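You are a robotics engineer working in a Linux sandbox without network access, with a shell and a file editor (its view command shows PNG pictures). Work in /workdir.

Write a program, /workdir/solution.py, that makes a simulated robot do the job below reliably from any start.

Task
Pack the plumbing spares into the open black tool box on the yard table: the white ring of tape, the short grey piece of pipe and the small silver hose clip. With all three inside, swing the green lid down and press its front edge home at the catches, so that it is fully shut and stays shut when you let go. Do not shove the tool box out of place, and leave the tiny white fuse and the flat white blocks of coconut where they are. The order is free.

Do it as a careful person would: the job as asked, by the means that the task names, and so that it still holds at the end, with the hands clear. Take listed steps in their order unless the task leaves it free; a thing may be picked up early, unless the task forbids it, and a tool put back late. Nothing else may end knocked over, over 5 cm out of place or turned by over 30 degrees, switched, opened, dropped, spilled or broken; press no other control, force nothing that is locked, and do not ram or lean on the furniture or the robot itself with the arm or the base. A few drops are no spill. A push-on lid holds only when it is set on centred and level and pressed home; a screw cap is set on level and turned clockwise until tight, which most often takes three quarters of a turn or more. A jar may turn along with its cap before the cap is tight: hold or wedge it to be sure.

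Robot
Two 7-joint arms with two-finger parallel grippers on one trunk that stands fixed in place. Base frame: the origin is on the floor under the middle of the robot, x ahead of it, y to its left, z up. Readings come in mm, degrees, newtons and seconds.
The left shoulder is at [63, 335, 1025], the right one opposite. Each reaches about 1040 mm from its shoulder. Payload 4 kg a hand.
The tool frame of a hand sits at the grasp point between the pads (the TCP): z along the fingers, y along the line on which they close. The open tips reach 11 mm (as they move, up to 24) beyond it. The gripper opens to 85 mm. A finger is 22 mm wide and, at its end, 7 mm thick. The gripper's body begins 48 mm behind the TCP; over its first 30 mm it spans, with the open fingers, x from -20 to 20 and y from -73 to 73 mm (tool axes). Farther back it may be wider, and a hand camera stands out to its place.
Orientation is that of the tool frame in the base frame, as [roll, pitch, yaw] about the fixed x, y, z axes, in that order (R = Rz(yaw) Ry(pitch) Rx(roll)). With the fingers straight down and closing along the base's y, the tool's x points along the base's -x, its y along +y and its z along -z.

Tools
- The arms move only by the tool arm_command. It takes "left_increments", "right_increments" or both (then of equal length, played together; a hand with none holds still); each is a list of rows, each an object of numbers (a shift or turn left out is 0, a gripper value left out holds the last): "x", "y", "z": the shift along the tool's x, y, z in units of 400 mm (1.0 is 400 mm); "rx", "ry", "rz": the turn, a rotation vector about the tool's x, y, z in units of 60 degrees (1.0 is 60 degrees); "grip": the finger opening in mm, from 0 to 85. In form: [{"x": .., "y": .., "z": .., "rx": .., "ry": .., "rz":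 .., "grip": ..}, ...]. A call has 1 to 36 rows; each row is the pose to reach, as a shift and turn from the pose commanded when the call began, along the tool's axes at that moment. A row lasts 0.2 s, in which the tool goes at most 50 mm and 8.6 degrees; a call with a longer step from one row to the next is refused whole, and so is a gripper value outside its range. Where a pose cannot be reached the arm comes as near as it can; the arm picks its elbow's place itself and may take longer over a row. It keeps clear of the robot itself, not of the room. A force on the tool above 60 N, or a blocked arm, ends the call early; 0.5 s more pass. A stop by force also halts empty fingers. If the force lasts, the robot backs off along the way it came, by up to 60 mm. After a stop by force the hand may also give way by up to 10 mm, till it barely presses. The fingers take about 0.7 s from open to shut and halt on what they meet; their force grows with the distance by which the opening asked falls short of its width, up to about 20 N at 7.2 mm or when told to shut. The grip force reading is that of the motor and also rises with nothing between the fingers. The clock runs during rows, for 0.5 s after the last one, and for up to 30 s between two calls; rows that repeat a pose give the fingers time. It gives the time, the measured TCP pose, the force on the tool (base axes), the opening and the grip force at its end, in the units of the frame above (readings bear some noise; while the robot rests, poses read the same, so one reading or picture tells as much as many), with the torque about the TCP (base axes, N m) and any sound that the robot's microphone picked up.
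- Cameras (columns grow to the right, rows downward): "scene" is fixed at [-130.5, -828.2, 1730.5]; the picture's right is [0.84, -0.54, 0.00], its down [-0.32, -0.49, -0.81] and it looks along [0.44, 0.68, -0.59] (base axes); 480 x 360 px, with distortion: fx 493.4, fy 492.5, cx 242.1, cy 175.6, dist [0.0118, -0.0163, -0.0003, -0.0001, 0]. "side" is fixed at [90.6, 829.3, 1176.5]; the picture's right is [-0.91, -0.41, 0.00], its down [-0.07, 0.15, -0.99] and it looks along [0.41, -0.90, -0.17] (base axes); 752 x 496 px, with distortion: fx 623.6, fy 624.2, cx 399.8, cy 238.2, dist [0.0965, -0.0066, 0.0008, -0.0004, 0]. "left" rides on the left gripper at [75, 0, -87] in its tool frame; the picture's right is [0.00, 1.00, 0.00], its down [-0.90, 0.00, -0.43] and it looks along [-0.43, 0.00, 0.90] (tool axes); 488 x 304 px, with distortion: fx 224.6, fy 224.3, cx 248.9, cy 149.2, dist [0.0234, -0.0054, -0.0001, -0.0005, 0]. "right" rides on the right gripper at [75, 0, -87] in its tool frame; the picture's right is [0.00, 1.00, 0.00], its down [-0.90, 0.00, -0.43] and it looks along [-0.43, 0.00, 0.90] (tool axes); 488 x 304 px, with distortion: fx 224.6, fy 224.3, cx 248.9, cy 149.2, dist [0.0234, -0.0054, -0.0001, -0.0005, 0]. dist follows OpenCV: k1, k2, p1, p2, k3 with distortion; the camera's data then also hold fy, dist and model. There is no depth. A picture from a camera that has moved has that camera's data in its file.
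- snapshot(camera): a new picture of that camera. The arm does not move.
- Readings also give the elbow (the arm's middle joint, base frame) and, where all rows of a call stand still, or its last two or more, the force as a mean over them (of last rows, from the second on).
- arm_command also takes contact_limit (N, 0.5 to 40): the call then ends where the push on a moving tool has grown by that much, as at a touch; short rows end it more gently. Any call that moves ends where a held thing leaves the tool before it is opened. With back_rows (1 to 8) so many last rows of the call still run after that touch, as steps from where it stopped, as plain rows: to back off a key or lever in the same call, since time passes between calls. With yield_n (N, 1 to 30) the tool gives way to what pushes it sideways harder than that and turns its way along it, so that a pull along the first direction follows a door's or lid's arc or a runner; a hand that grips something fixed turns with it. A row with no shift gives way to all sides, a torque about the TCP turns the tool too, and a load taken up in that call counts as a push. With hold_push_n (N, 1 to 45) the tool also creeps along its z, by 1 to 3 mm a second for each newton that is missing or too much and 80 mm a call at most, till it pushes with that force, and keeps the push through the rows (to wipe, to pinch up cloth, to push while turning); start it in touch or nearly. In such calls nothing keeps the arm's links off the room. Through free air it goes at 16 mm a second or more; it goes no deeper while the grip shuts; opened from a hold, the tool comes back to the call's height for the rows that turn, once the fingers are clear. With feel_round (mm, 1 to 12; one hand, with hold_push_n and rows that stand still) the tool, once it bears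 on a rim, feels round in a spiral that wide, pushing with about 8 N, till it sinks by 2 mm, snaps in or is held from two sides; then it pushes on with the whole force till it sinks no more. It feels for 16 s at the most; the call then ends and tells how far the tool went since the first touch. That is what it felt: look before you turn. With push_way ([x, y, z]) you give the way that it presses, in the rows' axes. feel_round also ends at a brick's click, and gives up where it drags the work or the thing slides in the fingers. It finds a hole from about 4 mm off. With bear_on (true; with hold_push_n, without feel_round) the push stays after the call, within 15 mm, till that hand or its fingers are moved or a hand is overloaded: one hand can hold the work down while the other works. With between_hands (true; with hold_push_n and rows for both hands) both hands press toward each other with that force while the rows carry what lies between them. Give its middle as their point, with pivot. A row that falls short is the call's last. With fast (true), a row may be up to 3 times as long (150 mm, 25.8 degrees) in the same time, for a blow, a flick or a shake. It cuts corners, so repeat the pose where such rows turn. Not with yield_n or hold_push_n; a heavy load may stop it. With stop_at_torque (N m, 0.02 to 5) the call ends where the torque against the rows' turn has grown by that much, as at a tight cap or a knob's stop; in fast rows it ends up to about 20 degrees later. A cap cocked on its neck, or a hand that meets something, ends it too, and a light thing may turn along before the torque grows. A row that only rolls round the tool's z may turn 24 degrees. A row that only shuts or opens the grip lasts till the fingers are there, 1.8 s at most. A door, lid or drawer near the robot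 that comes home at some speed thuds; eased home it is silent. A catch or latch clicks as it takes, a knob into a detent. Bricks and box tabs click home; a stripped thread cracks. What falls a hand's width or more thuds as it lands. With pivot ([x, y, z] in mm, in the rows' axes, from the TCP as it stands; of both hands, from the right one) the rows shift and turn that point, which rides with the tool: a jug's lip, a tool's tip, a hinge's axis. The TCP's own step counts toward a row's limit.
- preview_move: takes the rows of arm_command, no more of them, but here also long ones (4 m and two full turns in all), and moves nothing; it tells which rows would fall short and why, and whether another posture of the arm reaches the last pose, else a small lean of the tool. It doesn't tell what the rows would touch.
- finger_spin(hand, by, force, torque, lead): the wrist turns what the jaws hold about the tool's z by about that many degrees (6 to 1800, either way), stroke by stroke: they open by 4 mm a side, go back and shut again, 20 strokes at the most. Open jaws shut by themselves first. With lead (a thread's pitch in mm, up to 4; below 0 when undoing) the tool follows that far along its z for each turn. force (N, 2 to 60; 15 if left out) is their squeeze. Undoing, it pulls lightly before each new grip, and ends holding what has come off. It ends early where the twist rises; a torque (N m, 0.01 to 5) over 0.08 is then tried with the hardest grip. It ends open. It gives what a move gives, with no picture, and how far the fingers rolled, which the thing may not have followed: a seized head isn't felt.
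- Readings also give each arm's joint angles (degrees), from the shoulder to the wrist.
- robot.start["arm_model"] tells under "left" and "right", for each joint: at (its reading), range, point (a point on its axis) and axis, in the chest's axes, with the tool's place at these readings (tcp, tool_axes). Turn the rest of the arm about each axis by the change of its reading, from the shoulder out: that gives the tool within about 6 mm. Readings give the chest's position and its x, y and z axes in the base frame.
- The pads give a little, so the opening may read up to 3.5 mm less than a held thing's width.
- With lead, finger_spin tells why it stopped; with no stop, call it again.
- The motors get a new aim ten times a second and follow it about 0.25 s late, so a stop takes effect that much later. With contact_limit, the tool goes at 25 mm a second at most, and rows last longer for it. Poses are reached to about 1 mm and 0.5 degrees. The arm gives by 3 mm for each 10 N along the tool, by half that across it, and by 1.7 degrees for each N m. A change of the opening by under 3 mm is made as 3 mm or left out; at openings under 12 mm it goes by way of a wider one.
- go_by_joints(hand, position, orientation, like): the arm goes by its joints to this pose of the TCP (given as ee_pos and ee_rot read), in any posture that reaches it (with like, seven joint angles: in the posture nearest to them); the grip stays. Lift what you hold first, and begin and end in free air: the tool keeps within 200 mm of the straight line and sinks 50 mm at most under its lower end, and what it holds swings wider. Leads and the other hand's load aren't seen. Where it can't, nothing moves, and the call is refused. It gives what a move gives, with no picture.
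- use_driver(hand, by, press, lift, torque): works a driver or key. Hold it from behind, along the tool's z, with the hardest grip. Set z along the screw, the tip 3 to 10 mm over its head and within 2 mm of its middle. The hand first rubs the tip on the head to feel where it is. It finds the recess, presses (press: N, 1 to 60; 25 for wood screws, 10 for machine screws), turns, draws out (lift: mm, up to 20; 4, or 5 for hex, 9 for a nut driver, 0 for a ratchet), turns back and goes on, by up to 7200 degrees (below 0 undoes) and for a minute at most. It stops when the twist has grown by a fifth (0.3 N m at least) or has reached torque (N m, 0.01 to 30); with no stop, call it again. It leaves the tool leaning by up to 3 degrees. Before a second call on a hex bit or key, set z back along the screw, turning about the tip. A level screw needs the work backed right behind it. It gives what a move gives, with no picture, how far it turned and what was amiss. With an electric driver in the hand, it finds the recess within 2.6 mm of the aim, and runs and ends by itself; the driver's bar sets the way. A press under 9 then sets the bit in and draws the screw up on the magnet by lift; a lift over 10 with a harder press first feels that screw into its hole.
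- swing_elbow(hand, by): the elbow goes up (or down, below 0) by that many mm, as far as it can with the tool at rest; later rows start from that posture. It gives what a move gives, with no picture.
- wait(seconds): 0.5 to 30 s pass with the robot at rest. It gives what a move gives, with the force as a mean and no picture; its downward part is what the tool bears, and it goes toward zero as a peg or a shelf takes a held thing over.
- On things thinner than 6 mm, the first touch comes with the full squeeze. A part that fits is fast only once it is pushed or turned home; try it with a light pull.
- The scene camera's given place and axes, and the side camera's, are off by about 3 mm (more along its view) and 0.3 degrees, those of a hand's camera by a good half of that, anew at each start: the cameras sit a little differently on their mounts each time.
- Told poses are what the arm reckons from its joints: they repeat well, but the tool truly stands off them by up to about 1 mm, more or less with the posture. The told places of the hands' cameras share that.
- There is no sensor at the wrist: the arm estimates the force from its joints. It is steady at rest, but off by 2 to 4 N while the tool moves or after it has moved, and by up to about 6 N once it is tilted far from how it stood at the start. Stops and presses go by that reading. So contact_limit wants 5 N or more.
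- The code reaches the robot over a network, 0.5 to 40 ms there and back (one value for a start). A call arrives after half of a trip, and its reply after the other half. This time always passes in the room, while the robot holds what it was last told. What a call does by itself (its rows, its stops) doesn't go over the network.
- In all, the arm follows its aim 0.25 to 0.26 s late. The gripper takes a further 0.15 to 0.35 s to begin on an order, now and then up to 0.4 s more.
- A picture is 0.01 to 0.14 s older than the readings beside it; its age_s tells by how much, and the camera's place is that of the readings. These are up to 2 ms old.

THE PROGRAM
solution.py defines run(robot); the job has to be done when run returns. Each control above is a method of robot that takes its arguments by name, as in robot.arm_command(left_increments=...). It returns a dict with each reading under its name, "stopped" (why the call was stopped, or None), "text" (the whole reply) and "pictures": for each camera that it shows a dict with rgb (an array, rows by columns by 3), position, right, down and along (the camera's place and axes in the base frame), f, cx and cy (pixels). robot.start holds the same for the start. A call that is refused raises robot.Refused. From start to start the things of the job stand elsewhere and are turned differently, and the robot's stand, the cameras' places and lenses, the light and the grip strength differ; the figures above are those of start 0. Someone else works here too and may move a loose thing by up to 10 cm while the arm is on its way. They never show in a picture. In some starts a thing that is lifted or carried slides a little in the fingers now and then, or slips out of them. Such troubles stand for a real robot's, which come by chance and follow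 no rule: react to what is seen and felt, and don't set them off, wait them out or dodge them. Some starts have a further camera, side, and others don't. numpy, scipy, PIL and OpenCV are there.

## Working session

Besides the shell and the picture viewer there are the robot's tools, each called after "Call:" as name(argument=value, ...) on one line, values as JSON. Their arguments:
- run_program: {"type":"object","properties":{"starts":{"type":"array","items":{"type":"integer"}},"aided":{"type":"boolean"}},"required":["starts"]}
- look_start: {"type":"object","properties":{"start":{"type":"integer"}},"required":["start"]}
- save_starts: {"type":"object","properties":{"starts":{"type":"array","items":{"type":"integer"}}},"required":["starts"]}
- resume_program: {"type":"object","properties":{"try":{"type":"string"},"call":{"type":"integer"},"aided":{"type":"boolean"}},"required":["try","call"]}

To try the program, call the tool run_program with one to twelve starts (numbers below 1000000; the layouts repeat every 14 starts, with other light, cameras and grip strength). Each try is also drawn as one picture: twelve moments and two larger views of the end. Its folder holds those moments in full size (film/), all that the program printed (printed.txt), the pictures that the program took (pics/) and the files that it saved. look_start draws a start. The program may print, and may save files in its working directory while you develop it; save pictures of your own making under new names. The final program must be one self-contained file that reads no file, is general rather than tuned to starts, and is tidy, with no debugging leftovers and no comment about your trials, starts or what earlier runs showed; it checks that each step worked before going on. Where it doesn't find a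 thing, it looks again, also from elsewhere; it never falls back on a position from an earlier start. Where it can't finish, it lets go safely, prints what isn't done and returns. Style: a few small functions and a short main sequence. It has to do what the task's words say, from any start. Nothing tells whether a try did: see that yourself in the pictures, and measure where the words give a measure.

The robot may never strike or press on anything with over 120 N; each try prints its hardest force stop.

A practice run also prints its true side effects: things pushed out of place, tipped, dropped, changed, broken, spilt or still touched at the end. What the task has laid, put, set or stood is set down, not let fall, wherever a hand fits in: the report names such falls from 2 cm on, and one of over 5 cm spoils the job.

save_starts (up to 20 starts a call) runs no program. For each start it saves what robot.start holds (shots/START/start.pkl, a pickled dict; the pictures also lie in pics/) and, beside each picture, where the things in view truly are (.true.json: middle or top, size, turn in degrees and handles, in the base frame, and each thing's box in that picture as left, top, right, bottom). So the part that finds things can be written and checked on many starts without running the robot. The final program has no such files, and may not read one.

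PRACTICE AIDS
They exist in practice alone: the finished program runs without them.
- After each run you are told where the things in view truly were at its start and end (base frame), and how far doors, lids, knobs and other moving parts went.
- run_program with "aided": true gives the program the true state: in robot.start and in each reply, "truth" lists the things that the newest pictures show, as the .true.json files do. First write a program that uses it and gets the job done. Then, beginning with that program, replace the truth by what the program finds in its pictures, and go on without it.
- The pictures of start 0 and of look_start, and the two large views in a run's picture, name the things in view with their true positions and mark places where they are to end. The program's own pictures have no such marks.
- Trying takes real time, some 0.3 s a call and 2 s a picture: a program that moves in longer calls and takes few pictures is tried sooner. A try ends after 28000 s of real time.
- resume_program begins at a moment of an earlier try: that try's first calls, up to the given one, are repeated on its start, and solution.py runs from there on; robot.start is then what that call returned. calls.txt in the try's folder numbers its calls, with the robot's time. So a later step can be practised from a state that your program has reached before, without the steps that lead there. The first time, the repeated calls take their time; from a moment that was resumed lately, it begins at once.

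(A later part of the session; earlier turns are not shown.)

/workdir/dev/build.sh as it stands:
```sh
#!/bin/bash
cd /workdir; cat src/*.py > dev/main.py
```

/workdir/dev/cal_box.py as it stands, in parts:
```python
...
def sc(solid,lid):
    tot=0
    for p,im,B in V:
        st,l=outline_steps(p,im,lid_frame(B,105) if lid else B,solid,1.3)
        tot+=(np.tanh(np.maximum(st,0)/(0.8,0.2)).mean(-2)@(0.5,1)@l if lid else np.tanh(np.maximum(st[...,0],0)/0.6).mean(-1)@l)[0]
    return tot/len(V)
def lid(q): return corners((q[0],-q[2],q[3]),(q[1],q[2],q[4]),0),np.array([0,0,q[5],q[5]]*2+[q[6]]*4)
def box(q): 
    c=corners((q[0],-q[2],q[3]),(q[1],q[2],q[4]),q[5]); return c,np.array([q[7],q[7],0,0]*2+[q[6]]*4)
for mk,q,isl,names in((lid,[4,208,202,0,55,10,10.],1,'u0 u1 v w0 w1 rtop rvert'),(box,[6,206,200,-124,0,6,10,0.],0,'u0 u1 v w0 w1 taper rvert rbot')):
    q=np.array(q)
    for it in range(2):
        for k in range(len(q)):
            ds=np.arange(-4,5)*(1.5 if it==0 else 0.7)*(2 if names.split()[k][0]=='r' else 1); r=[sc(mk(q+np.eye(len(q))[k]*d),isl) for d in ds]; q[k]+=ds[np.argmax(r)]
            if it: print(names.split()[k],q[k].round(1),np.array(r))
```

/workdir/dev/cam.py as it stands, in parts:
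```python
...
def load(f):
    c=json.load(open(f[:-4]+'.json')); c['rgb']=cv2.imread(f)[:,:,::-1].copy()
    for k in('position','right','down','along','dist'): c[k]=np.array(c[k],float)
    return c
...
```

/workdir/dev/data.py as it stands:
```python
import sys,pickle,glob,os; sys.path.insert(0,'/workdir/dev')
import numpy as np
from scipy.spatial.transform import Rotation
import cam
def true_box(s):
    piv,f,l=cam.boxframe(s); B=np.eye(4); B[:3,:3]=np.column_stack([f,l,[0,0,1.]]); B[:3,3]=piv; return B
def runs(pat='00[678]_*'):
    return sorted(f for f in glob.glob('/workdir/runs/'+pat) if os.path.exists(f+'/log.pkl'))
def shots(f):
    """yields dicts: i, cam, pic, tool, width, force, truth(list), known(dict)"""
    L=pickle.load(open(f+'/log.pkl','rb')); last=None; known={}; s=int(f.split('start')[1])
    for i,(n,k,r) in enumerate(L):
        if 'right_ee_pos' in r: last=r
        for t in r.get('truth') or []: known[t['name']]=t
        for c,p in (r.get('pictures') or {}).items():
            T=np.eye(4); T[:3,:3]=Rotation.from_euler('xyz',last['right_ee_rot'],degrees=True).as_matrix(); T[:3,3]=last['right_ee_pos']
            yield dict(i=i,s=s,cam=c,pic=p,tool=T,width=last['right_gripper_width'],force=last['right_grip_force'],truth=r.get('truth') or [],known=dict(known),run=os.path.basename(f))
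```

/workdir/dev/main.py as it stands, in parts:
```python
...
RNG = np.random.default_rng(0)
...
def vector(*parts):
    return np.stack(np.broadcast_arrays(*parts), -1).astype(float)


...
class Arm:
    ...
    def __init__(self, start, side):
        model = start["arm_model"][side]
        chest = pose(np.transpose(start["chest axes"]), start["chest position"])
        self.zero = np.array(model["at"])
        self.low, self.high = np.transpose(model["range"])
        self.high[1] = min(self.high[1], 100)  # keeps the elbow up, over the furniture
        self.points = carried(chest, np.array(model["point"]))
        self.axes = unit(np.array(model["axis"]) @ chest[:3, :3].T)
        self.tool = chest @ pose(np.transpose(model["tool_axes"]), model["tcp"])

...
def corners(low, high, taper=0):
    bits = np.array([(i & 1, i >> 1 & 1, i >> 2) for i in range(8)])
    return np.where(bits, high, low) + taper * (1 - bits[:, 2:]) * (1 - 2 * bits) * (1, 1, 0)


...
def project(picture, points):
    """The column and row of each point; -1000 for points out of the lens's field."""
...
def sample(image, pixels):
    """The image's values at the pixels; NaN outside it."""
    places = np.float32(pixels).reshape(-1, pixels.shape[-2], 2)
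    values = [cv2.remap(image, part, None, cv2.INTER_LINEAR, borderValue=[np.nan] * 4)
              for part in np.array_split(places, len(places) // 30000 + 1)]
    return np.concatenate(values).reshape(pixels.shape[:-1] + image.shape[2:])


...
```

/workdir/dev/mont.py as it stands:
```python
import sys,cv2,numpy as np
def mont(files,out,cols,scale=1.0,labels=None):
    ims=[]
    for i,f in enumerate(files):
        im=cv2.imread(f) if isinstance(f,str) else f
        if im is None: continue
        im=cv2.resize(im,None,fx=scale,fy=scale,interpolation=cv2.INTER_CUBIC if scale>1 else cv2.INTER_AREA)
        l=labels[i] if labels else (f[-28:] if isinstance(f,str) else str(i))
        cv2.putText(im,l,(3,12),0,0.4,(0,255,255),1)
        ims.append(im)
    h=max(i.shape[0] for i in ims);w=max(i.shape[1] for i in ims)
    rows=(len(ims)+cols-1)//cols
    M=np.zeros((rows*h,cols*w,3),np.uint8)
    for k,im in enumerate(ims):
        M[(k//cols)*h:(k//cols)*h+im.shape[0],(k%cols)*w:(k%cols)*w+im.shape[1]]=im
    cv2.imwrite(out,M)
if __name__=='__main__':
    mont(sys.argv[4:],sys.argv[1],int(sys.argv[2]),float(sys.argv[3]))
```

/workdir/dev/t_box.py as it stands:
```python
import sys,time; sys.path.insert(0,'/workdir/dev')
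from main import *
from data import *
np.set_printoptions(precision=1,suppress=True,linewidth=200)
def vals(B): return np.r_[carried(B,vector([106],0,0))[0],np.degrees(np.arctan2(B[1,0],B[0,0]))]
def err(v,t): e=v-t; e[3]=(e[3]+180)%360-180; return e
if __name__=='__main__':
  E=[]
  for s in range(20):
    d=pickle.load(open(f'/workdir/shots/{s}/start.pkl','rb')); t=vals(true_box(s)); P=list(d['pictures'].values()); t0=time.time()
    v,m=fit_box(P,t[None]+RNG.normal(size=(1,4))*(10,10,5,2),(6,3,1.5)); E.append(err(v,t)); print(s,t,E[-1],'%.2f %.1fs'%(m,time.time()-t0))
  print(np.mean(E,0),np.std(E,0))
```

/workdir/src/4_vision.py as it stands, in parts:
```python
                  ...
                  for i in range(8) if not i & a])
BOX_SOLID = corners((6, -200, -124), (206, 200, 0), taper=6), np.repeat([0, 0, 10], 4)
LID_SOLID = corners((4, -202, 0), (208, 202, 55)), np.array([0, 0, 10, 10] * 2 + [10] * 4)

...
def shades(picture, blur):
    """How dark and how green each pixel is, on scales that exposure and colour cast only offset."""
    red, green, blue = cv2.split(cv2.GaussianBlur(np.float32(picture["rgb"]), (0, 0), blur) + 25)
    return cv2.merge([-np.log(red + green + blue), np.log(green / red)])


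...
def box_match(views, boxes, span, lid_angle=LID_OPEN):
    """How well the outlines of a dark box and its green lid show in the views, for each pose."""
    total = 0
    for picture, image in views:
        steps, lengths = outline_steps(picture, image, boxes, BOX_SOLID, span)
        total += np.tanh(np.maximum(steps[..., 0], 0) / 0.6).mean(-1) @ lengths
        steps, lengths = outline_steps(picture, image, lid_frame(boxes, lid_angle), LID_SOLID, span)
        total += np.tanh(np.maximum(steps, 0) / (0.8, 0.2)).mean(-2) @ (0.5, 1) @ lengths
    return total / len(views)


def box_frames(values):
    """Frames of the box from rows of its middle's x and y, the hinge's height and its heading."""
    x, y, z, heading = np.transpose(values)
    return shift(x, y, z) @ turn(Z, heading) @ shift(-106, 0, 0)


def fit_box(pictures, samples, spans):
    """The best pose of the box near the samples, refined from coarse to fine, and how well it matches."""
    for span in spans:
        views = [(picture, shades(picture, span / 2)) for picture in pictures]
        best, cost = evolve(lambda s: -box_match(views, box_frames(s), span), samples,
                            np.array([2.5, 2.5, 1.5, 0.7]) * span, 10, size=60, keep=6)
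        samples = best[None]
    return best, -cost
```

View /workdir/view/a.png

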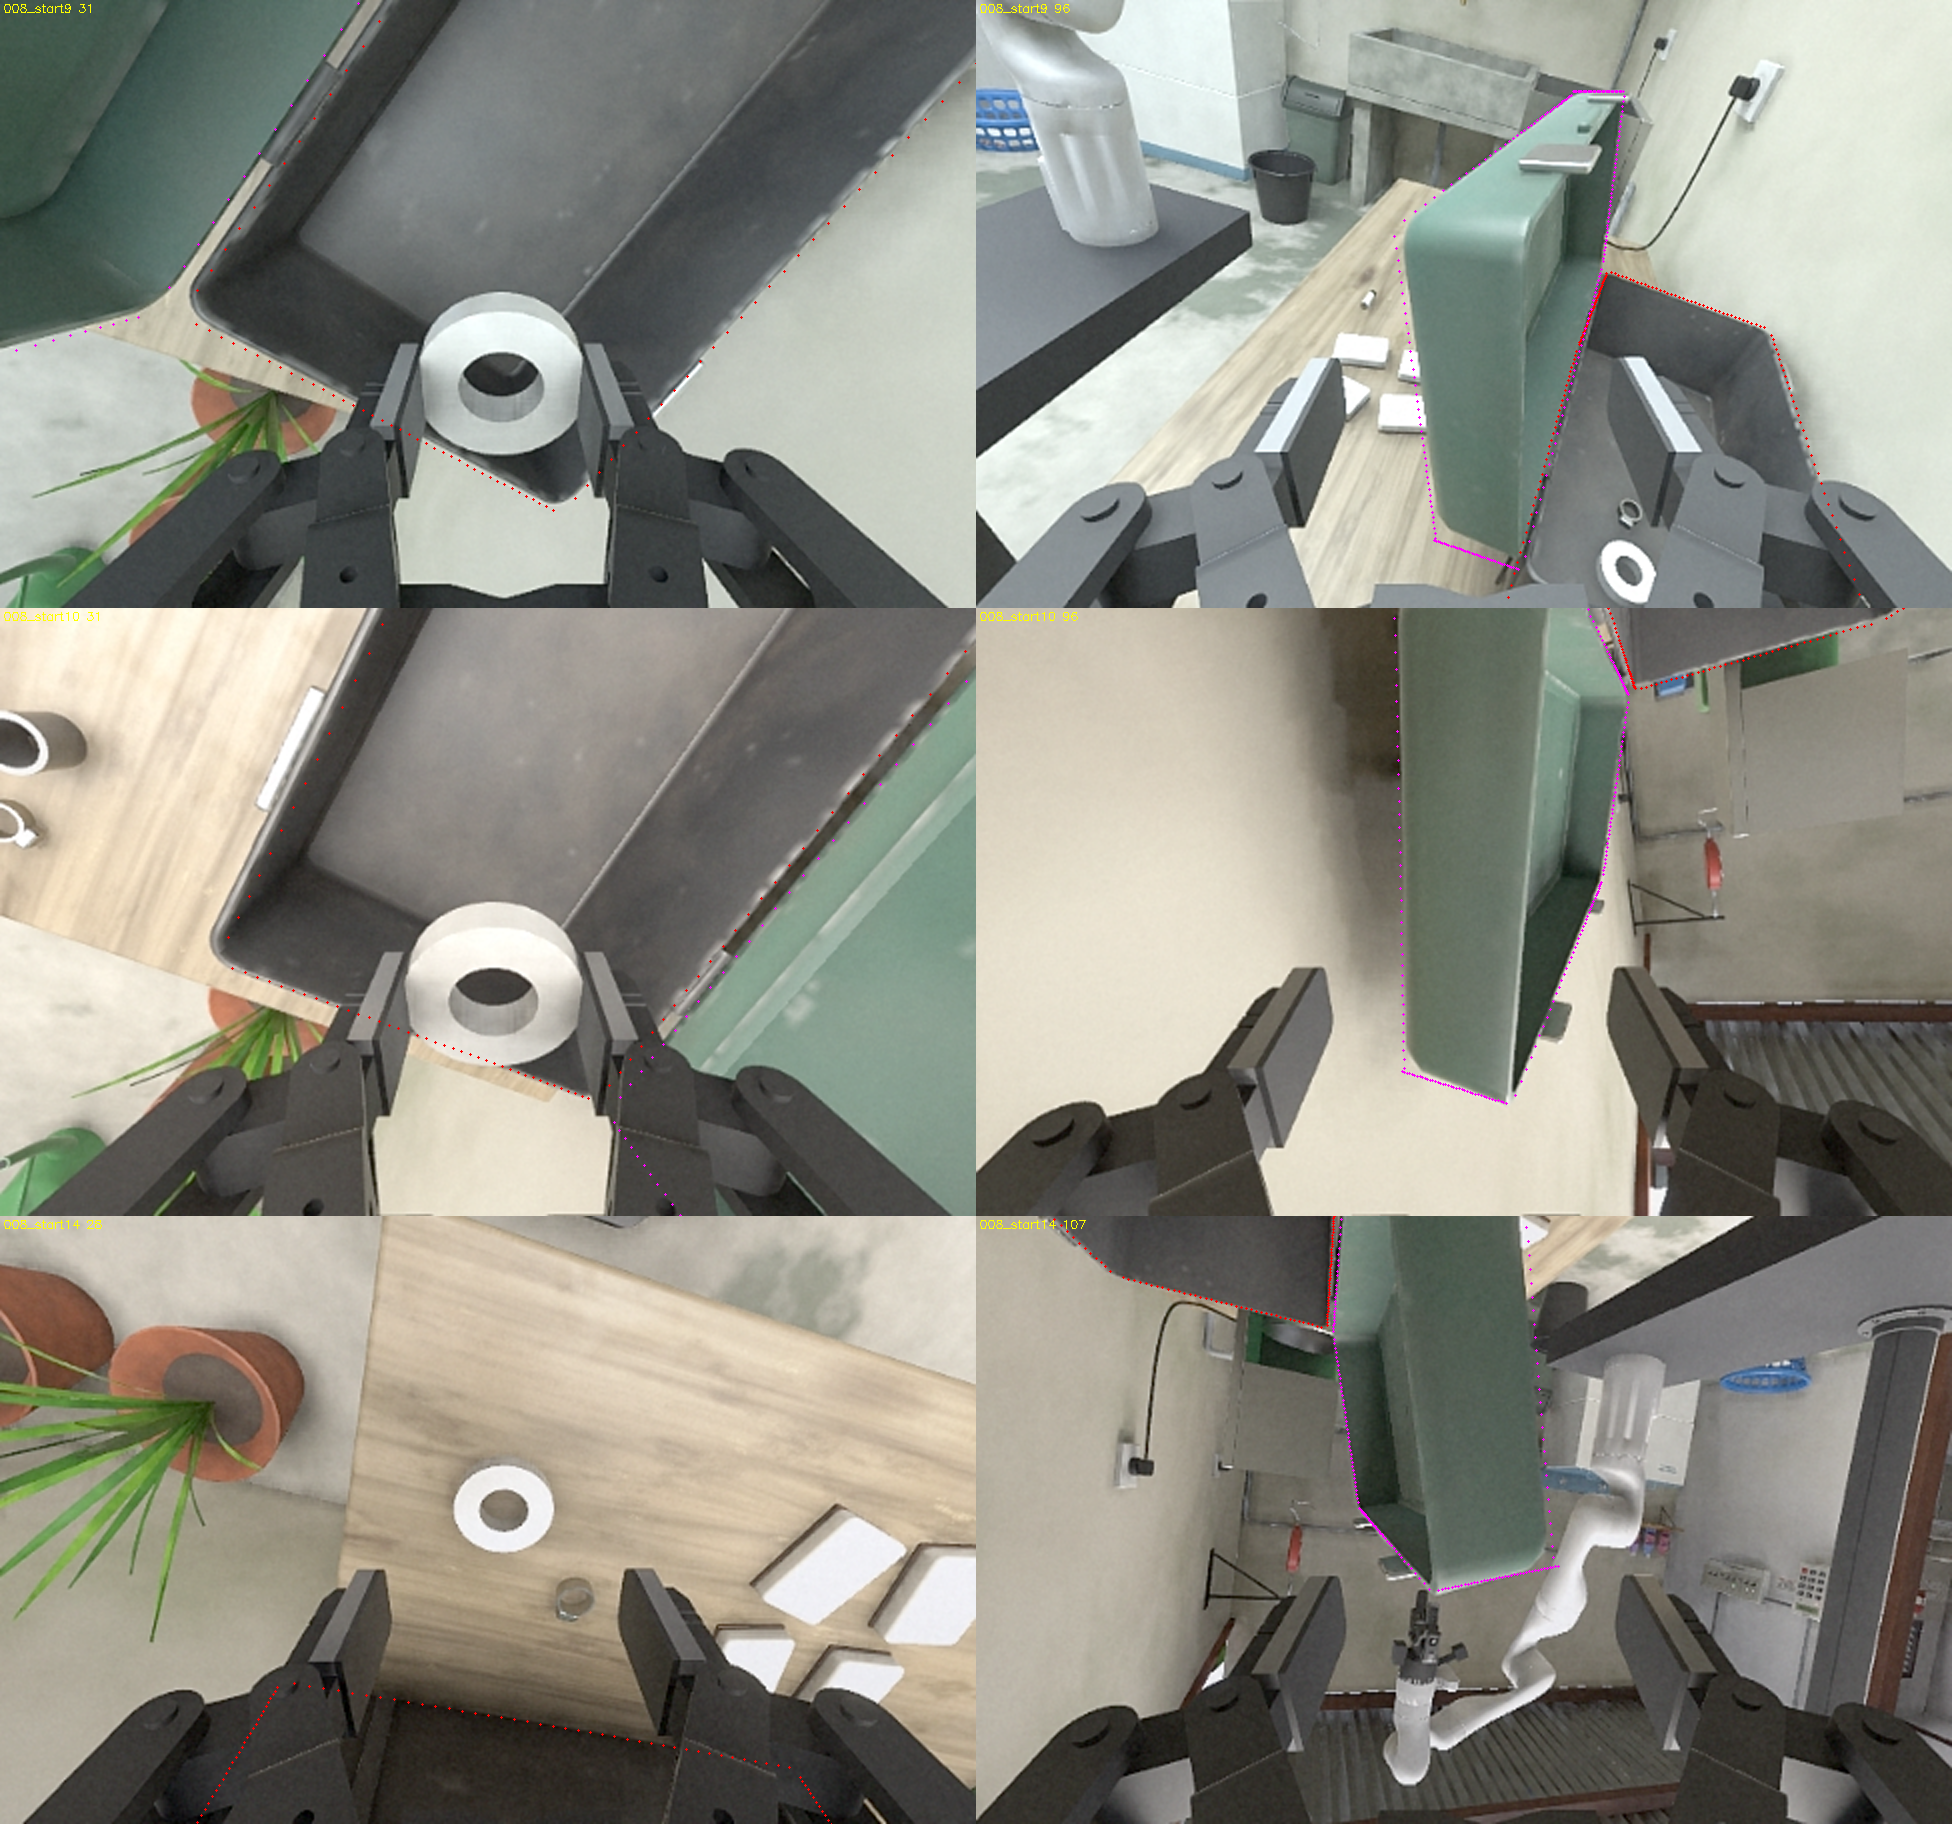

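```bash
cd /workdir; python - <<'E'
s=open('dev/cal_box.py').read()
s=s.replace("np.tanh(np.maximum(st,0)/(0.8,0.2))","np.tanh(np.maximum(st,0)/(1.5,0.4))").replace("np.tanh(np.maximum(st[...,0],0)/0.6)","np.tanh(np.maximum(st[...,0],0)/1.5)").replace("solid,1.3)","solid,0.9)").replace("'],0.7)","'],0.5)")
s=s.replace("def lid(q): return corners((q[0],-q[2],q[3]),(q[1],q[2],q[4]),0),","def lid(q): return corners((q[0]+q[7],-q[2]+q[7],q[3]),(q[1]-q[7],q[2]-q[7],q[4]),-q[7]),")
s=s.replace("[4,208,202,0,55,10,10.]","[4,208,200,0,54,10,10.,0]").replace("rtop rvert'","rtop rvert taper'").replace("range(2):","range(3):").replace("if it: print(names.split()[k],q[k].round(1),np.array(r))","if it==2: print(names.split()[k],q[k].round(1),np.array(r)*10)").replace("S[4::3]","S[4::2]")
open('dev/cal_box.py','w').write(s)
E
time python dev/cal_box.py
```

```text
237
u0 4.7 [0.92 0.93 0.94 0.94 0.95 0.94 0.91 0.89 0.86]
u1 207.2 [0.93 0.94 0.94 0.95 0.95 0.95 0.94 0.94 0.94]
v 197.0 [0.86 0.89 0.91 0.93 0.95 0.94 0.93 0.91 0.88]
w0 0.0 [0.84 0.87 0.9  0.93 0.95 0.95 0.93 0.9  0.86]
w1 54.0 [0.85 0.88 0.91 0.93 0.95 0.95 0.94 0.92 0.9 ]
rtop 13.0 [0.91 0.93 0.94 0.95 0.95 0.94 0.92 0.9  0.87]
rvert 8.4 [0.94 0.94 0.94 0.95 0.95 0.95 0.95 0.94 0.94]
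taper 0.0 [0.9  0.92 0.93 0.94 0.95 0.94 0.92 0.89 0.87]
u0 4.5 [1.34 1.38 1.43 1.46 1.47 1.45 1.41 1.37 1.31]
u1 209.7 [1.35 1.41 1.44 1.47 1.47 1.46 1.42 1.39 1.37]
v 198.5 [1.34 1.38 1.42 1.45 1.47 1.47 1.45 1.42 1.38]
w0 -124.0 [1.37 1.4  1.43 1.45 1.47 1.46 1.43 1.39 1.33]
w1 -6.0 [1.42 1.44 1.46 1.47 1.47 1.47 1.47 1.46 1.44]
taper 6.0 [1.26 1.33 1.39 1.45 1.47 1.45 1.39 1.29 1.19]
rvert 10.0 [1.4  1.43 1.45 1.47 1.47 1.45 1.42 1.39 1.35]
rbot 0.0 [1.34 1.38 1.41 1.45 1.47 1.47 1.43 1.38 1.31]
real	0m28.525s
user	0m28.314s
sys	0m0.334s
```

```bash
cd /workdir; python - <<'E'
s=open('src/4_vision.py').read()
s=s.replace("corners((6, -200, -124), (206, 200, 0), taper=6), np.repeat([0, 0, 10], 4)","corners((4.5, -198.5, -124), (209, 198.5, -5), taper=6), np.repeat([0, 0, 10], 4)")
s=s.replace("corners((4, -202, 0), (208, 202, 55)), np.array([0, 0, 10, 10] * 2 + [10] * 4)","corners((4.5, -197.5, 0), (207.5, 197.5, 54)), np.array([0, 0, 13, 13] * 2 + [9] * 4)")
s=s.replace("0) / 0.6)","0) / 1.0)").replace("(0.8, 0.2)","(1.2, 0.3)")
s=s.replace("10, size=60, keep=6)","16, size=40, keep=4)")
open('src/4_vision.py','w').write(s)
E
dev/build.sh; cat > dev/t_box2.py <<'E'
from t_box import *
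E=[[],[],[],[]]
for f in runs('00[78]_*'):
    S=list(shots(f)); t=vals(true_box(S[0]['s'])); P=[x['pic'] for x in S if x['i']==0]; R=[x for x in S if x['i']>0 and x['cam']=='right']
    t0=time.time(); v,m=fit_box(P,t[None]+RNG.normal(size=(1,4))*(10,10,5,2),(6,3,1.5)); E[0].append(err(v,t))
    P2=P+[x['pic'] for x in R[:2]]; v2,m2=fit_box(P2,v[None],(3,1.2)); E[1].append(err(v2,t))
    hov=[x for x in R if x['force']>10 and x['tool'][2,3]>880 and x['tool'][0,3]>600][0]
    P3=P2+[hov['pic']]; v3,m3=fit_box(P3,v2[None],(3,1.2)); E[2].append(err(v3,t))
    sw=[x for x in R if 70<x['width']<80][0]
    v4,m4=fit_box(P3+[sw['pic']],v3[None],(3,1.2)); E[3].append(err(v4,t))
    print(f[-12:],len(P),*[e[-1] for e in E],'%.2f %.2f %.1fs'%(m,m2,time.time()-t0))
for e in E: print(np.mean(e,0),np.std(e,0),np.abs(e).max(0))
E
cd dev; python t_box2.py
```

```text
s/007_start2 4 [-3.9  0.3  4.2 -0.1] [-3.3  1.5  3.4  0.1] [-2.2  1.3  1.8  0.1] [-2.1  1.4  1.5  0.2] 1.60 1.13 3.9s
s/007_start3 4 [-4.4 -1.2  5.1  0.5] [-3.2  0.3  4.3  0.5] [-3.2  0.7  4.1  0.5] [-2.4  0.6  3.7  0.5] 1.66 1.17 3.9s
s/007_start5 4 [-0.2  0.6  2.1  0.3] [-0.3  1.4  2.   0.4] [-0.7  2.3  1.2  0.4] [-0.8  2.3  1.   0.4] 1.61 1.08 3.6s
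s/007_start6 4 [-3.1 -5.1  5.6  0.4] [-2.8 -5.8  5.4  0.4] [-2.5 -4.4  3.3  0.2] [-0.7 -2.8 -0.4 -0.4] 1.69 1.09 3.8s
s/007_start7 4 [ 1.6 -1.3  2.9 -0.5] [-1.1 -1.4  3.1 -0.2] [-1.  -2.1  3.6 -0.5] [ 1.1 -1.1  1.  -0.3] 1.28 0.91 3.7s
s/007_start8 4 [-0.9 -1.   4.9 -0.3] [-2.4 -1.1  4.6  0.3] [-2.4 -0.2  4.9  0.4] [-1.7  0.1  5.2  0.5] 1.43 0.99 3.9s
/008_start10 4 [ 3.2 -1.7 -1.3  0.3] [ 2.7 -2.3 -2.2  0.3] [ 2.7 -2.7 -2.4  0.3] [ 2.  -2.7 -1.4  0. ] 2.05 1.34 3.8s
/008_start11 4 [-2.   0.7 -2.1  0.1] [-1.5  0.9 -2.   0.2] [-1.9 -0.7 -1.   0.4] [-0.8 -0.8 -1.6  0.2] 2.04 1.33 3.5s
/008_start13 4 [ 4.4  0.4  0.5 -0.1] [ 3.   1.2 -3.  -0.2] [ 2.9  1.3 -3.1 -0.3] [ 2.6  1.5 -2.9 -0.3] 2.14 1.40 3.5s
/008_start14 4 [ 1.5  1.8 -1.8 -0.2] [ 1.2  1.7 -2.  -0.2] [ 1.4  1.7 -2.1 -0.1] [ 0.6  1.5 -1.  -0.3] 1.66 1.20 3.5s
/008_start15 4 [-8.3 -0.2  2.1 -0.1] [-7.   0.5  1.7  0.2] [-7.5 -0.7  2.8  0. ] [ 0.4 -2.1 -2.5  0.3] 2.00 1.25 3.6s
/008_start16 4 [ 0.8 -0.5  3.4 -0.1] [ 0.6  0.   3.  -0.2] [ 0.8 -0.1  3.1 -0.2] [ 0.3 -0.2  3.4 -0.1] 1.52 1.12 3.7s
/008_start18 4 [-7.9  0.9  8.4  0.4] [-7.8  1.2  8.9  0.4] [-7.2  1.2  8.3  0.5] [-6.7  1.   8.2  0.4] 1.51 1.04 3.5s
/008_start22 4 [-0.6 -1.4  2.9  0.1] [-2.7 -1.7  2.9  0.2] [-2.1 -1.4  2.   0.2] [-1.7 -1.2  1.9  0.1] 1.46 1.03 3.7s
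/008_start26 4 [-2.1 -2.8 -1.3  0.3] [-2.  -2.5 -1.6  0.4] [-1.7 -2.3 -2.6  0.4] [-2.9 -0.2  0.9 -0.1] 1.92 1.22 3.6s
s/008_start9 4 [ 1.8 -1.5 -0.5 -0.4] [ 1.2 -0.9 -1.2 -0.4] [ 1.5 -0.6 -0.8 -0.3] [ 1.  -0.3 -0.4 -0.2] 1.75 1.21 3.6s
[-1.3 -0.7  2.2  0. ] [3.5 1.6 3.  0.3] [8.3 5.1 8.4 0.5]
[-1.6 -0.4  1.7  0.1] [3.  1.9 3.3 0.3] [7.8 5.8 8.9 0.5]
[-1.4 -0.4  1.4  0.1] [2.9 1.8 3.1 0.3] [7.5 4.4 8.3 0.5]
[-0.7 -0.2  1.   0. ] [2.2 1.5 2.9 0.3] [6.7 2.8 8.2 0.5]
```

```bash
cd /workdir/dev; cat > t_box2.py <<'E'
from t_box import *
E=[[],[],[],[]]
for f in runs('00[78]_*'):
    S=list(shots(f)); t=vals(true_box(S[0]['s'])); P=[x['pic'] for x in S if x['i']==0 and x['cam'] in('left','right')]; R=[x for x in S if x['i']>0 and x['cam']=='right']
    t0=time.time(); v,m=fit_box(P,t[None]+RNG.normal(size=(1,4))*(5,5,5,1),(4,2,1.2)); E[0].append(err(v,t))
    P2=P+[x['pic'] for x in R[:2]]; v2,m2=fit_box(P2,v[None],(3,1.2)); E[1].append(err(v2,t))
    hov=[x for x in R if x['force']>10 and x['tool'][2,3]>880 and x['tool'][0,3]>600][0]
    P3=P2+[hov['pic']]; v3,m3=fit_box(P3,v2[None],(3,1.2)); E[2].append(err(v3,t))
    sw=[x for x in R if 70<x['width']<80][0]
    v4,m4=fit_box(P+[sw['pic']],v[None],(3,1.2)); E[3].append(err(v4,t))
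    print(f[-12:],len(P),*[e[-1] for e in E],'%.2f %.2f %.1fs'%(m,m2,time.time()-t0))
for e in E: print(np.mean(e,0),np.std(e,0),np.abs(e).max(0))
E
python t_box2.py
```

```text
s/007_start2 2 [-1.  -0.9  0.8 -0.3] [-0.8  0.3  0.2 -0.1] [ 0.6 -0.  -1.7 -0. ] [ 0.2 -0.2 -1.5  0. ] 1.35 0.97 1.9s
s/007_start3 2 [-1.6 -1.4  1.7  0.7] [-0.2 -0.3  0.4  0.5] [-0.2 -0.4 -0.   0.6] [ 0.2 -1.5  0.2  0.3] 1.33 0.94 2.1s
s/007_start5 2 [-8.1 -3.5  4.7 -0.8] [-7.6  0.9  5.9 -0.7] [-0.9 -0.2 -3.2 -0.3] [-7.4 -3.5  4.4 -0.8] 1.23 0.88 2.0s
s/007_start6 2 [-2.4 -3.4  0.7  0.2] [-1.5 -3.2  0.1  0.2] [-0.9 -2.4  0.   0.1] [-0.8 -2.5 -0.8 -0.2] 1.48 0.87 2.0s
s/007_start7 2 [-5.4 -1.9  5.4 -0.2] [-3.8 -1.   3.8 -0.1] [-2.7 -1.2  2.  -0.1] [ 0.2 -1.4  0.9 -0.4] 1.31 0.97 2.1s
s/007_start8 2 [-3.  -1.8  0.1 -0.7] [-2.5 -0.6  1.7 -0.1] [-1.4  0.2  1.1  0. ] [-4.9 -1.   3.6 -0.3] 1.39 0.94 2.0s
/008_start10 2 [ 3.1 -2.2 -2.5  0.2] [ 1.7 -2.8 -1.6  0.1] [ 0.5 -3.2 -0.6 -0.1] [ 1.7 -2.1 -1.4 -0.1] 1.66 1.01 1.9s
/008_start11 2 [-1.7 -0.1 -3.8  0.2] [-0.9  0.5 -3.9  0. ] [-0.8 -1.4 -2.   0.3] [-0.5  0.3 -3.6 -0.2] 1.63 0.97 2.1s
/008_start13 2 [-0.1  0.7 -4.4 -0. ] [ 0.5  0.3 -4.4  0.1] [ 0.2  0.1 -2.5  0.1] [ 0.9  0.8 -5.3 -0.2] 2.01 1.20 2.1s
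/008_start14 2 [-0.4  0.3  0.2 -0.5] [-0.1  0.5  0.  -0.3] [-0.3  0.7  0.1 -0.2] [-0.1 -0.2  0.3 -0.7] 1.23 0.92 2.1s
/008_start15 2 [-0.4 -0.6 -5.9  0.1] [-0.6 -1.6 -4.6  0.2] [-0.8 -2.4 -1.   0.4] [ 0.2 -0.8 -5.6 -0.2] 1.67 1.04 1.8s
/008_start16 2 [-0.  -0.4  3.8  0.1] [ 1.4  0.5  1.3 -0.3] [ 2.6  0.5  0.  -0.1] [-2.  -1.9  5.2 -0.1] 1.13 0.89 1.6s
/008_start18 2 [-0.8  0.9  0.8 -0.1] [ 0.1  1.2  0.4 -0.1] [ 1.8  1.9 -2.3 -0. ] [-0.1  1.4 -0.   0. ] 1.58 1.07 1.5s
/008_start22 2 [-1.5 -2.1 -0.5  0.2] [-2.5 -1.8  0.2  0.3] [-1.7 -1.7 -0.4  0.2] [ 6.3 -6.4 -5.5 -1.7] 1.36 1.00 1.5s
/008_start26 2 [ 0.7 -1.7 -7.1 -0.1] [ 0.2 -1.7 -6.7 -0. ] [-0.8 -3.4 -5.4  0.2] [-3.1 -2.7  0.7 -0.2] 1.63 0.94 1.5s
s/008_start9 2 [-0.1 -4.   0.2 -1.1] [ 1.1 -1.6 -1.8 -0.5] [ 2.3 -2.7 -3.2 -0.9] [-1.3 -1.3  1.8 -0.2] 1.06 0.77 1.5s
[-1.4 -1.4 -0.4 -0.1] [2.5 1.4 3.5 0.4] [8.1 4.  7.1 1.1]
[-1.  -0.7 -0.6 -0. ] [2.2 1.3 3.1 0.3] [7.6 3.2 6.7 0.7]
[-0.2 -1.  -1.2  0. ] [1.4 1.5 1.8 0.3] [2.7 3.4 5.4 0.9]
[-0.6 -1.4 -0.4 -0.3] [2.9 1.8 3.2 0.4] [7.4 6.4 5.6 1.7]
```

```bash
cd /workdir; cat >> src/4_vision.py <<'E'
def search_box(pictures):
    """The pose of the box, looked for all over the table."""
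    views = [(picture, shades(picture, 7)) for picture in pictures]
    samples = RNG.uniform((480, -200, 800, 0), (900, 320, 890, 360), (12, 500, 4))
    matches = np.concatenate([box_match(views, box_frames(part), 14) for part in samples])
    samples = samples.reshape(-1, 4)[np.argsort(-matches)[:120]]
    quarters = samples[:, 3] // 90
    fits = [fit_box(pictures, samples[quarters == quarter], (12, 6, 3)) for quarter in np.unique(quarters)]
    return max(fits, key=lambda fit: fit[1])


E
dev/build.sh; cd dev; cat > t_box3.py <<'E'
from t_box import *
D=[(s,pickle.load(open(f'/workdir/shots/{s}/start.pkl','rb'))['pictures']) for s in range(20)]
for s,P in D:
    t=vals(true_box(s)); t0=time.time(); out=[]
    for cams in(('scene','left','right'),):
        v,m=search_box([P[c] for c in cams]); out+=[err(v,t),round(m,2)]
    print(s,*out,'%.1fs'%(time.time()-t0),flush=True)
E
python t_box3.py
```

```text
0 [-0.9  0.7  0.8 -0.2] 2.02 2.3s
1 [ 2.4  0.4 -5.7  0.3] 2.64 3.3s
2 [-0.5 -1.  -0.4 -0.2] 1.96 2.3s
3 [-4.8 -2.   3.9  0.4] 1.87 2.1s
4 [ 0.4  1.7 -3.4  0. ] 1.92 2.1s
5 [-5.1 -2.7  4.1 -0.7] 1.88 2.1s
6 [-4.  -4.5  6.2  0.4] 2.26 2.9s
7 [ 6.4 -1.7 -4.4 -0.3] 1.54 2.1s
8 [-1.2 -0.3 -0.3 -0.1] 1.93 2.1s
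9 [ 1.8 -2.2 -1.8 -0.8] 2.04 2.1s
10 [ 5.8 -3.6 -6.1  0.5] 2.36 2.8s
11 [-2.7 -0.2 -1.9  0.6] 2.25 2.9s
12 [ 5.8  0.6 -4.4 -0.5] 2.09 2.8s
13 [ 5.8  2.2 -7.7  0. ] 2.8 2.9s
14 [ 2.2  2.3 -1.2  0.3] 2.06 2.0s
15 [-8.   0.6  1.2  0. ] 2.41 2.9s
16 [ 0.4 -1.6  3.2 -0.6] 1.72 2.0s
17 [-7.   2.2  3.5  0.4] 1.72 2.0s
18 [-9.5  1.7  9.2  0.6] 2.18 2.0s
19 [-1.5 -0.4 -1.8  0.4] 1.95 2.0s
```

Call:
save_starts(starts=[100,101,102,103,104,105,106,107,108,109,110,111,112,113,114,115,116,117,118,119])

```text
shots/100: start.pkl, pics/000_scene.true.json, pics/000_right.true.json, pics/000_left.true.json, pics/000_side.true.json
shots/101: start.pkl, pics/000_scene.true.json, pics/000_right.true.json, pics/000_left.true.json, pics/000_side.true.json
shots/102: start.pkl, pics/000_scene.true.json, pics/000_right.true.json, pics/000_left.true.json, pics/000_side.true.json
shots/103: start.pkl, pics/000_scene.true.json, pics/000_right.true.json, pics/000_left.true.json, pics/000_side.true.json
shots/104: start.pkl, pics/000_scene.true.json, pics/000_right.true.json, pics/000_left.true.json, pics/000_side.true.json
shots/105: start.pkl, pics/000_scene.true.json, pics/000_right.true.json, pics/000_left.true.json, pics/000_side.true.json
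shots/106: start.pkl, pics/000_scene.true.json, pics/000_right.true.json, pics/000_left.true.json, pics/000_side.true.json
shots/107: start.pkl, pics/000_scene.true.json, pics/000_right.true.json, pics/000_left.true.json, pics/000_side.true.json
shots/108: start.pkl, pics/000_scene.true.json, pics/000_right.true.json, pics/000_left.true.json, pics/000_side.true.json
shots/109: start.pkl, pics/000_scene.true.json, pics/000_right.true.json, pics/000_left.true.json, pics/000_side.true.json
shots/110: start.pkl, pics/000_scene.true.json, pics/000_right.true.json, pics/000_left.true.json, pics/000_side.true.json
shots/111: start.pkl, pics/000_scene.true.json, pics/000_right.true.json, pics/000_left.true.json, pics/000_side.true.json
shots/112: start.pkl, pics/000_scene.true.json, pics/000_right.true.json, pics/000_left.true.json, pics/000_side.true.json
shots/113: start.pkl, pics/000_scene.true.json, pics/000_right.true.json, pics/000_left.true.json, pics/000_side.true.json
shots/114: start.pkl, pics/000_scene.true.json, pics/000_right.true.json, pics/000_left.true.json, pics/000_side.true.json
shots/115: start.pkl, pics/000_scene.true.json, pics/000_right.true.json, pics/000_left.true.json, pics/000_side.true.json
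shots/116: start.pkl, pics/000_scene.true.json, pics/000_right.true.json, pics/000_left.true.json, pics/000_side.true.json
shots/117: start.pkl, pics/000_scene.true.json, pics/000_right.true.json, pics/000_left.true.json, pics/000_side.true.json
shots/118: start.pkl, pics/000_scene.true.json, pics/000_right.true.json, pics/000_left.true.json, pics/000_side.true.json
shots/119: start.pkl, pics/000_scene.true.json, pics/000_right.true.json, pics/000_left.true.json, pics/000_side.true.json
```

```bash
cd /workdir/dev; cat > t_box3.py <<'E'
from t_box import *
import main
D=[(s,pickle.load(open(f'/workdir/shots/{s}/start.pkl','rb'))['pictures']) for s in range(100,120)]
of=main.fit_box; M=[]
def fb(*a):
    r=of(*a); M.append(r[1]); return r
main.fit_box=fb
for s,P in D:
    t=vals(true_box(s)); t0=time.time(); out=[]
    for cams in(('scene','left','right'),('scene','left','right','side')):
        M.clear(); v,m=search_box([P[c] for c in cams if c in P]); out+=[err(v,t),np.sort(M)[::-1]*10]
    print(s,len(P),*out,'%.1fs'%(time.time()-t0),flush=True)
E
python t_box3.py
```

```text
100 4 [-0.7 -0.4 -0.5  0.1] [18.8 18.8] [-2.9 -0.3  2.6 -0. ] [20.9 20.9] 4.8s
101 4 [-7.1  0.4  5.9  1.2] [14.3 14.3] [-1.4 -0.1  0.   0.5] [16.9 16.8] 4.6s
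102 4 [-1.1  0.3 -0.6 -0.1] [22.3 11.4  7.4] [-0.7 -0.2 -0.8 -0.2] [22.9 22.9] 5.1s
103 4 [-2.   4.2  6.8  0.7] [21.8 21.8] [-1.9  4.3  8.4  0.5] [21. 21.] 4.6s
104 4 [ 3.3 -0.8 -1.8  0. ] [24.4 24.4 16.3 16.3] [ 1.5  1.3  0.4 -0.1] [25.2 25.2 15.6 15.5] 6.6s
105 4 [-1.3  0.8  3.   0.3] [19.1 12.9] [-0.7  0.6  3.2 -0. ] [19.9 19.9] 4.9s
106 4 [ 1.6 -0.5 -5.5 -0.4] [20.9 20.5] [-0.5 -1.3 -0.4 -0.3] [21.1 21.1] 4.9s
107 4 [-7.9 -3.1  0.4 -0.1] [20.4 20.4] [-8.8 -2.4  3.1  0.1] [21. 21.] 5.2s
108 4 [ 6.5 -7.7 -4.5  0.3] [23.1 23.1 16.1 16.1] [ 1.7 -4.2 -0.3  0.3] [24.7 24.7 15.7 15.7] 7.2s
109 4 [-0.3 -1.7  2.4  0.3] [24.9 24.9 16.2 10.4] [-0.  -2.2 -1.6  0.2] [26.7 26.7 15.6 15.6] 7.4s
110 4 [ 1.8  0.5 -5.8  0.1] [24.8 24.8 17.2 17. ] [-1.1 -1.6  2.3 -0.2] [25.2 25.2 15.7 15.7] 7.8s
111 4 [-5.5  1.4  1.1  0.6] [24.  24.  15.6 15.6] [-4.2  1.9 -0.7  0.1] [25.4 25.4 14.9 14.9] 8.1s
112 4 [ 1.3  1.6 -3.4 -0.2] [20. 20.] [-0.2  2.  -0.2 -0.1] [20.3 20.3] 5.8s
113 4 [ 0.7 -1.4 -2.4  0.3] [25.2 25.2 19.1 19.1] [ 1.7 -1.3 -0.6  0.1] [27.2 27.1 19.1 19.1] 8.5s
114 4 [ 4.   0.1 -2.6 -0. ] [20.7 20.7] [ 3.   0.2 -3.5 -0.4] [20.4 20.4] 6.1s
115 4 [-8.9  3.3  2.5  1.8] [15. 15.] [-0.8 -0.4 -1.1  0.7] [16.9 16.9] 6.1s
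116 4 [-0.4 -4.   1.9 -0.4] [21.8 21.8] [-1.2 -2.7  0.8 -0.4] [22.4 22.3] 6.0s
117 4 [ 0.8  2.5  4.5 -0.4] [18.2 18.2] [-0.4 -2.8  2.8 -0.1] [19.5 19.5] 5.8s
118 4 [-2.1 -1.2 -3.9 -0.1] [23.3 23.3 15.7 15.6] [-3.5 -1.2  0.7  0.4] [23.3 23.2 14.4 14.4] 8.4s
119 4 [-0.6  0.3  1.   0.1] [16.9 16.8] [ 0.  -0.   2.4  0.1] [18.2 18.1] 5.8s
```

```bash
cd /workdir/dev; cat > crops.py <<'E'
import sys; sys.path.insert(0,'/workdir/dev')
from main import *
from data import *
from mont import mont
def rect(p,c,z,half=32,k=2):
    g=np.arange(-half,half,1/k); P=vector(c[0]-g[:,None],c[1]-g[None],z)
    return np.uint8(np.nan_to_num(sample(np.float32(p['rgb']),project(p,P))))[:,:,::-1].copy()
if __name__=='__main__':
    name=sys.argv[1]; ims=[];lab=[]
    for f in runs('00[78]_*'):
        n=0
        for x in shots(f):
            if x['cam'] not in('right',) or x['force']>10: continue
            for t in x['truth']:
                if t['name']==name and t['foot_top_z'][0]<722 and n<6:
                    uv=project(x['pic'],np.array([t['centre']]))[0]
                    if uv[1]>165 or uv[1]<8 or not 8<uv[0]<480: continue
                    if n in(3,) and np.linalg.norm(np.subtract(t['centre'],x['tool'][:3,3]))>125: continue
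                    ims.append(rect(x['pic'],t['centre'],t['foot_top_z'][1])); lab.append('%d d%d'%(x['s'],np.linalg.norm(np.subtract(t['centre'],x['pic']['position'])))); n+=1
    mont(ims,'/workdir/view/a.png',12,1,lab)
E
python crops.py 'hose clip'
```

```text
(no output)
```

View /workdir/view/a.png

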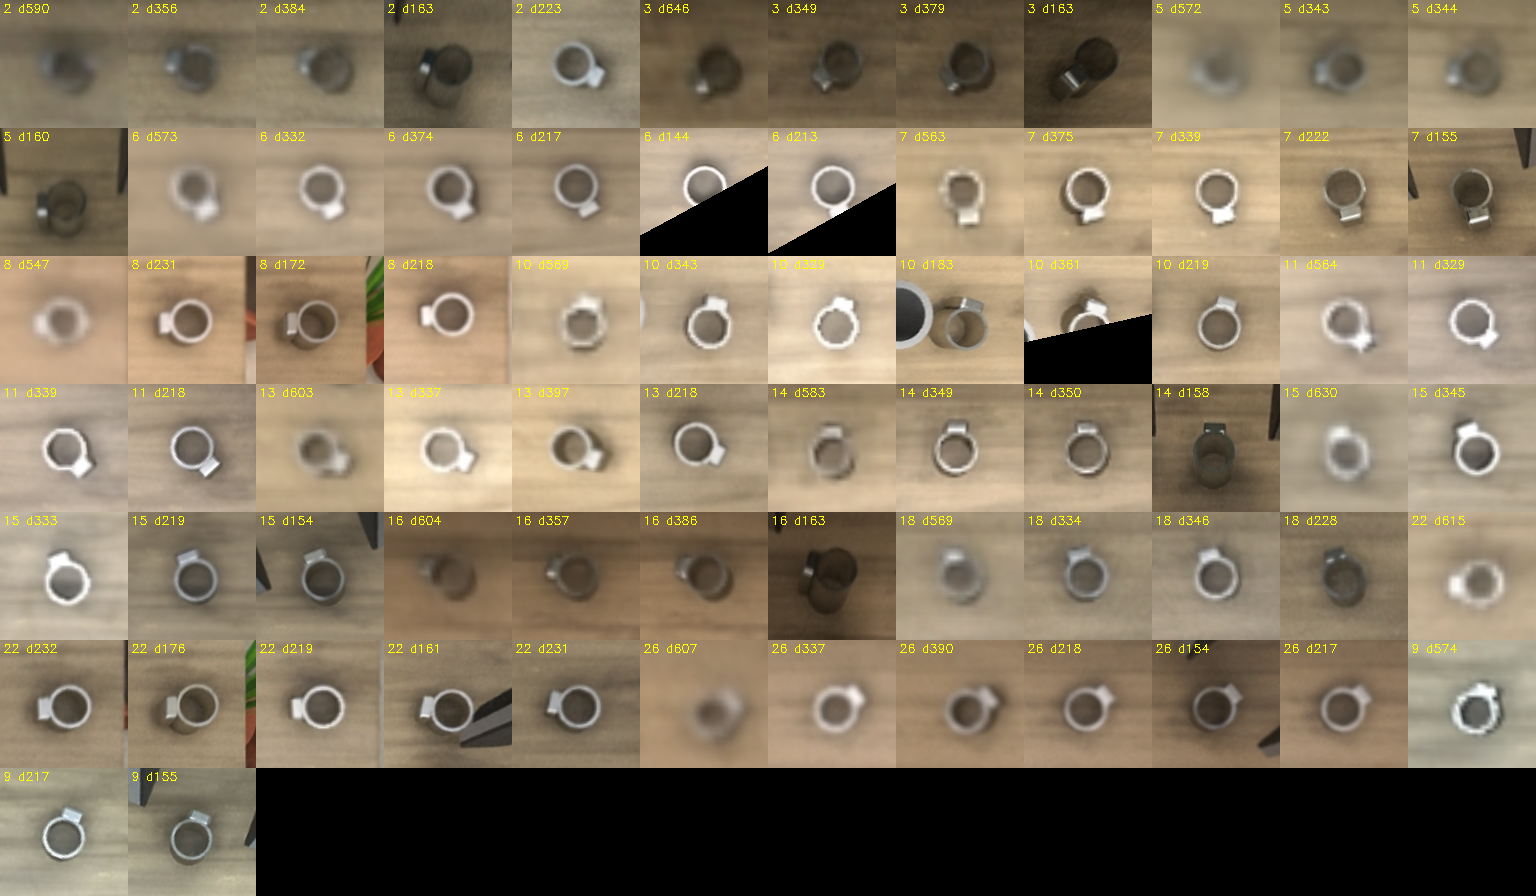

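```bash
cd /workdir/dev; python crops.py 'pipe socket'; cp ../view/a.png ../view/b.png; python crops.py 'tape roll'; python -c "
import cv2,numpy as np
a=cv2.imread('/workdir/view/b.png')[:640];b=cv2.imread('/workdir/view/a.png')[:384]; cv2.imwrite('/workdir/view/a.png',np.r_[a,b])"
```

```text
(no output)
```

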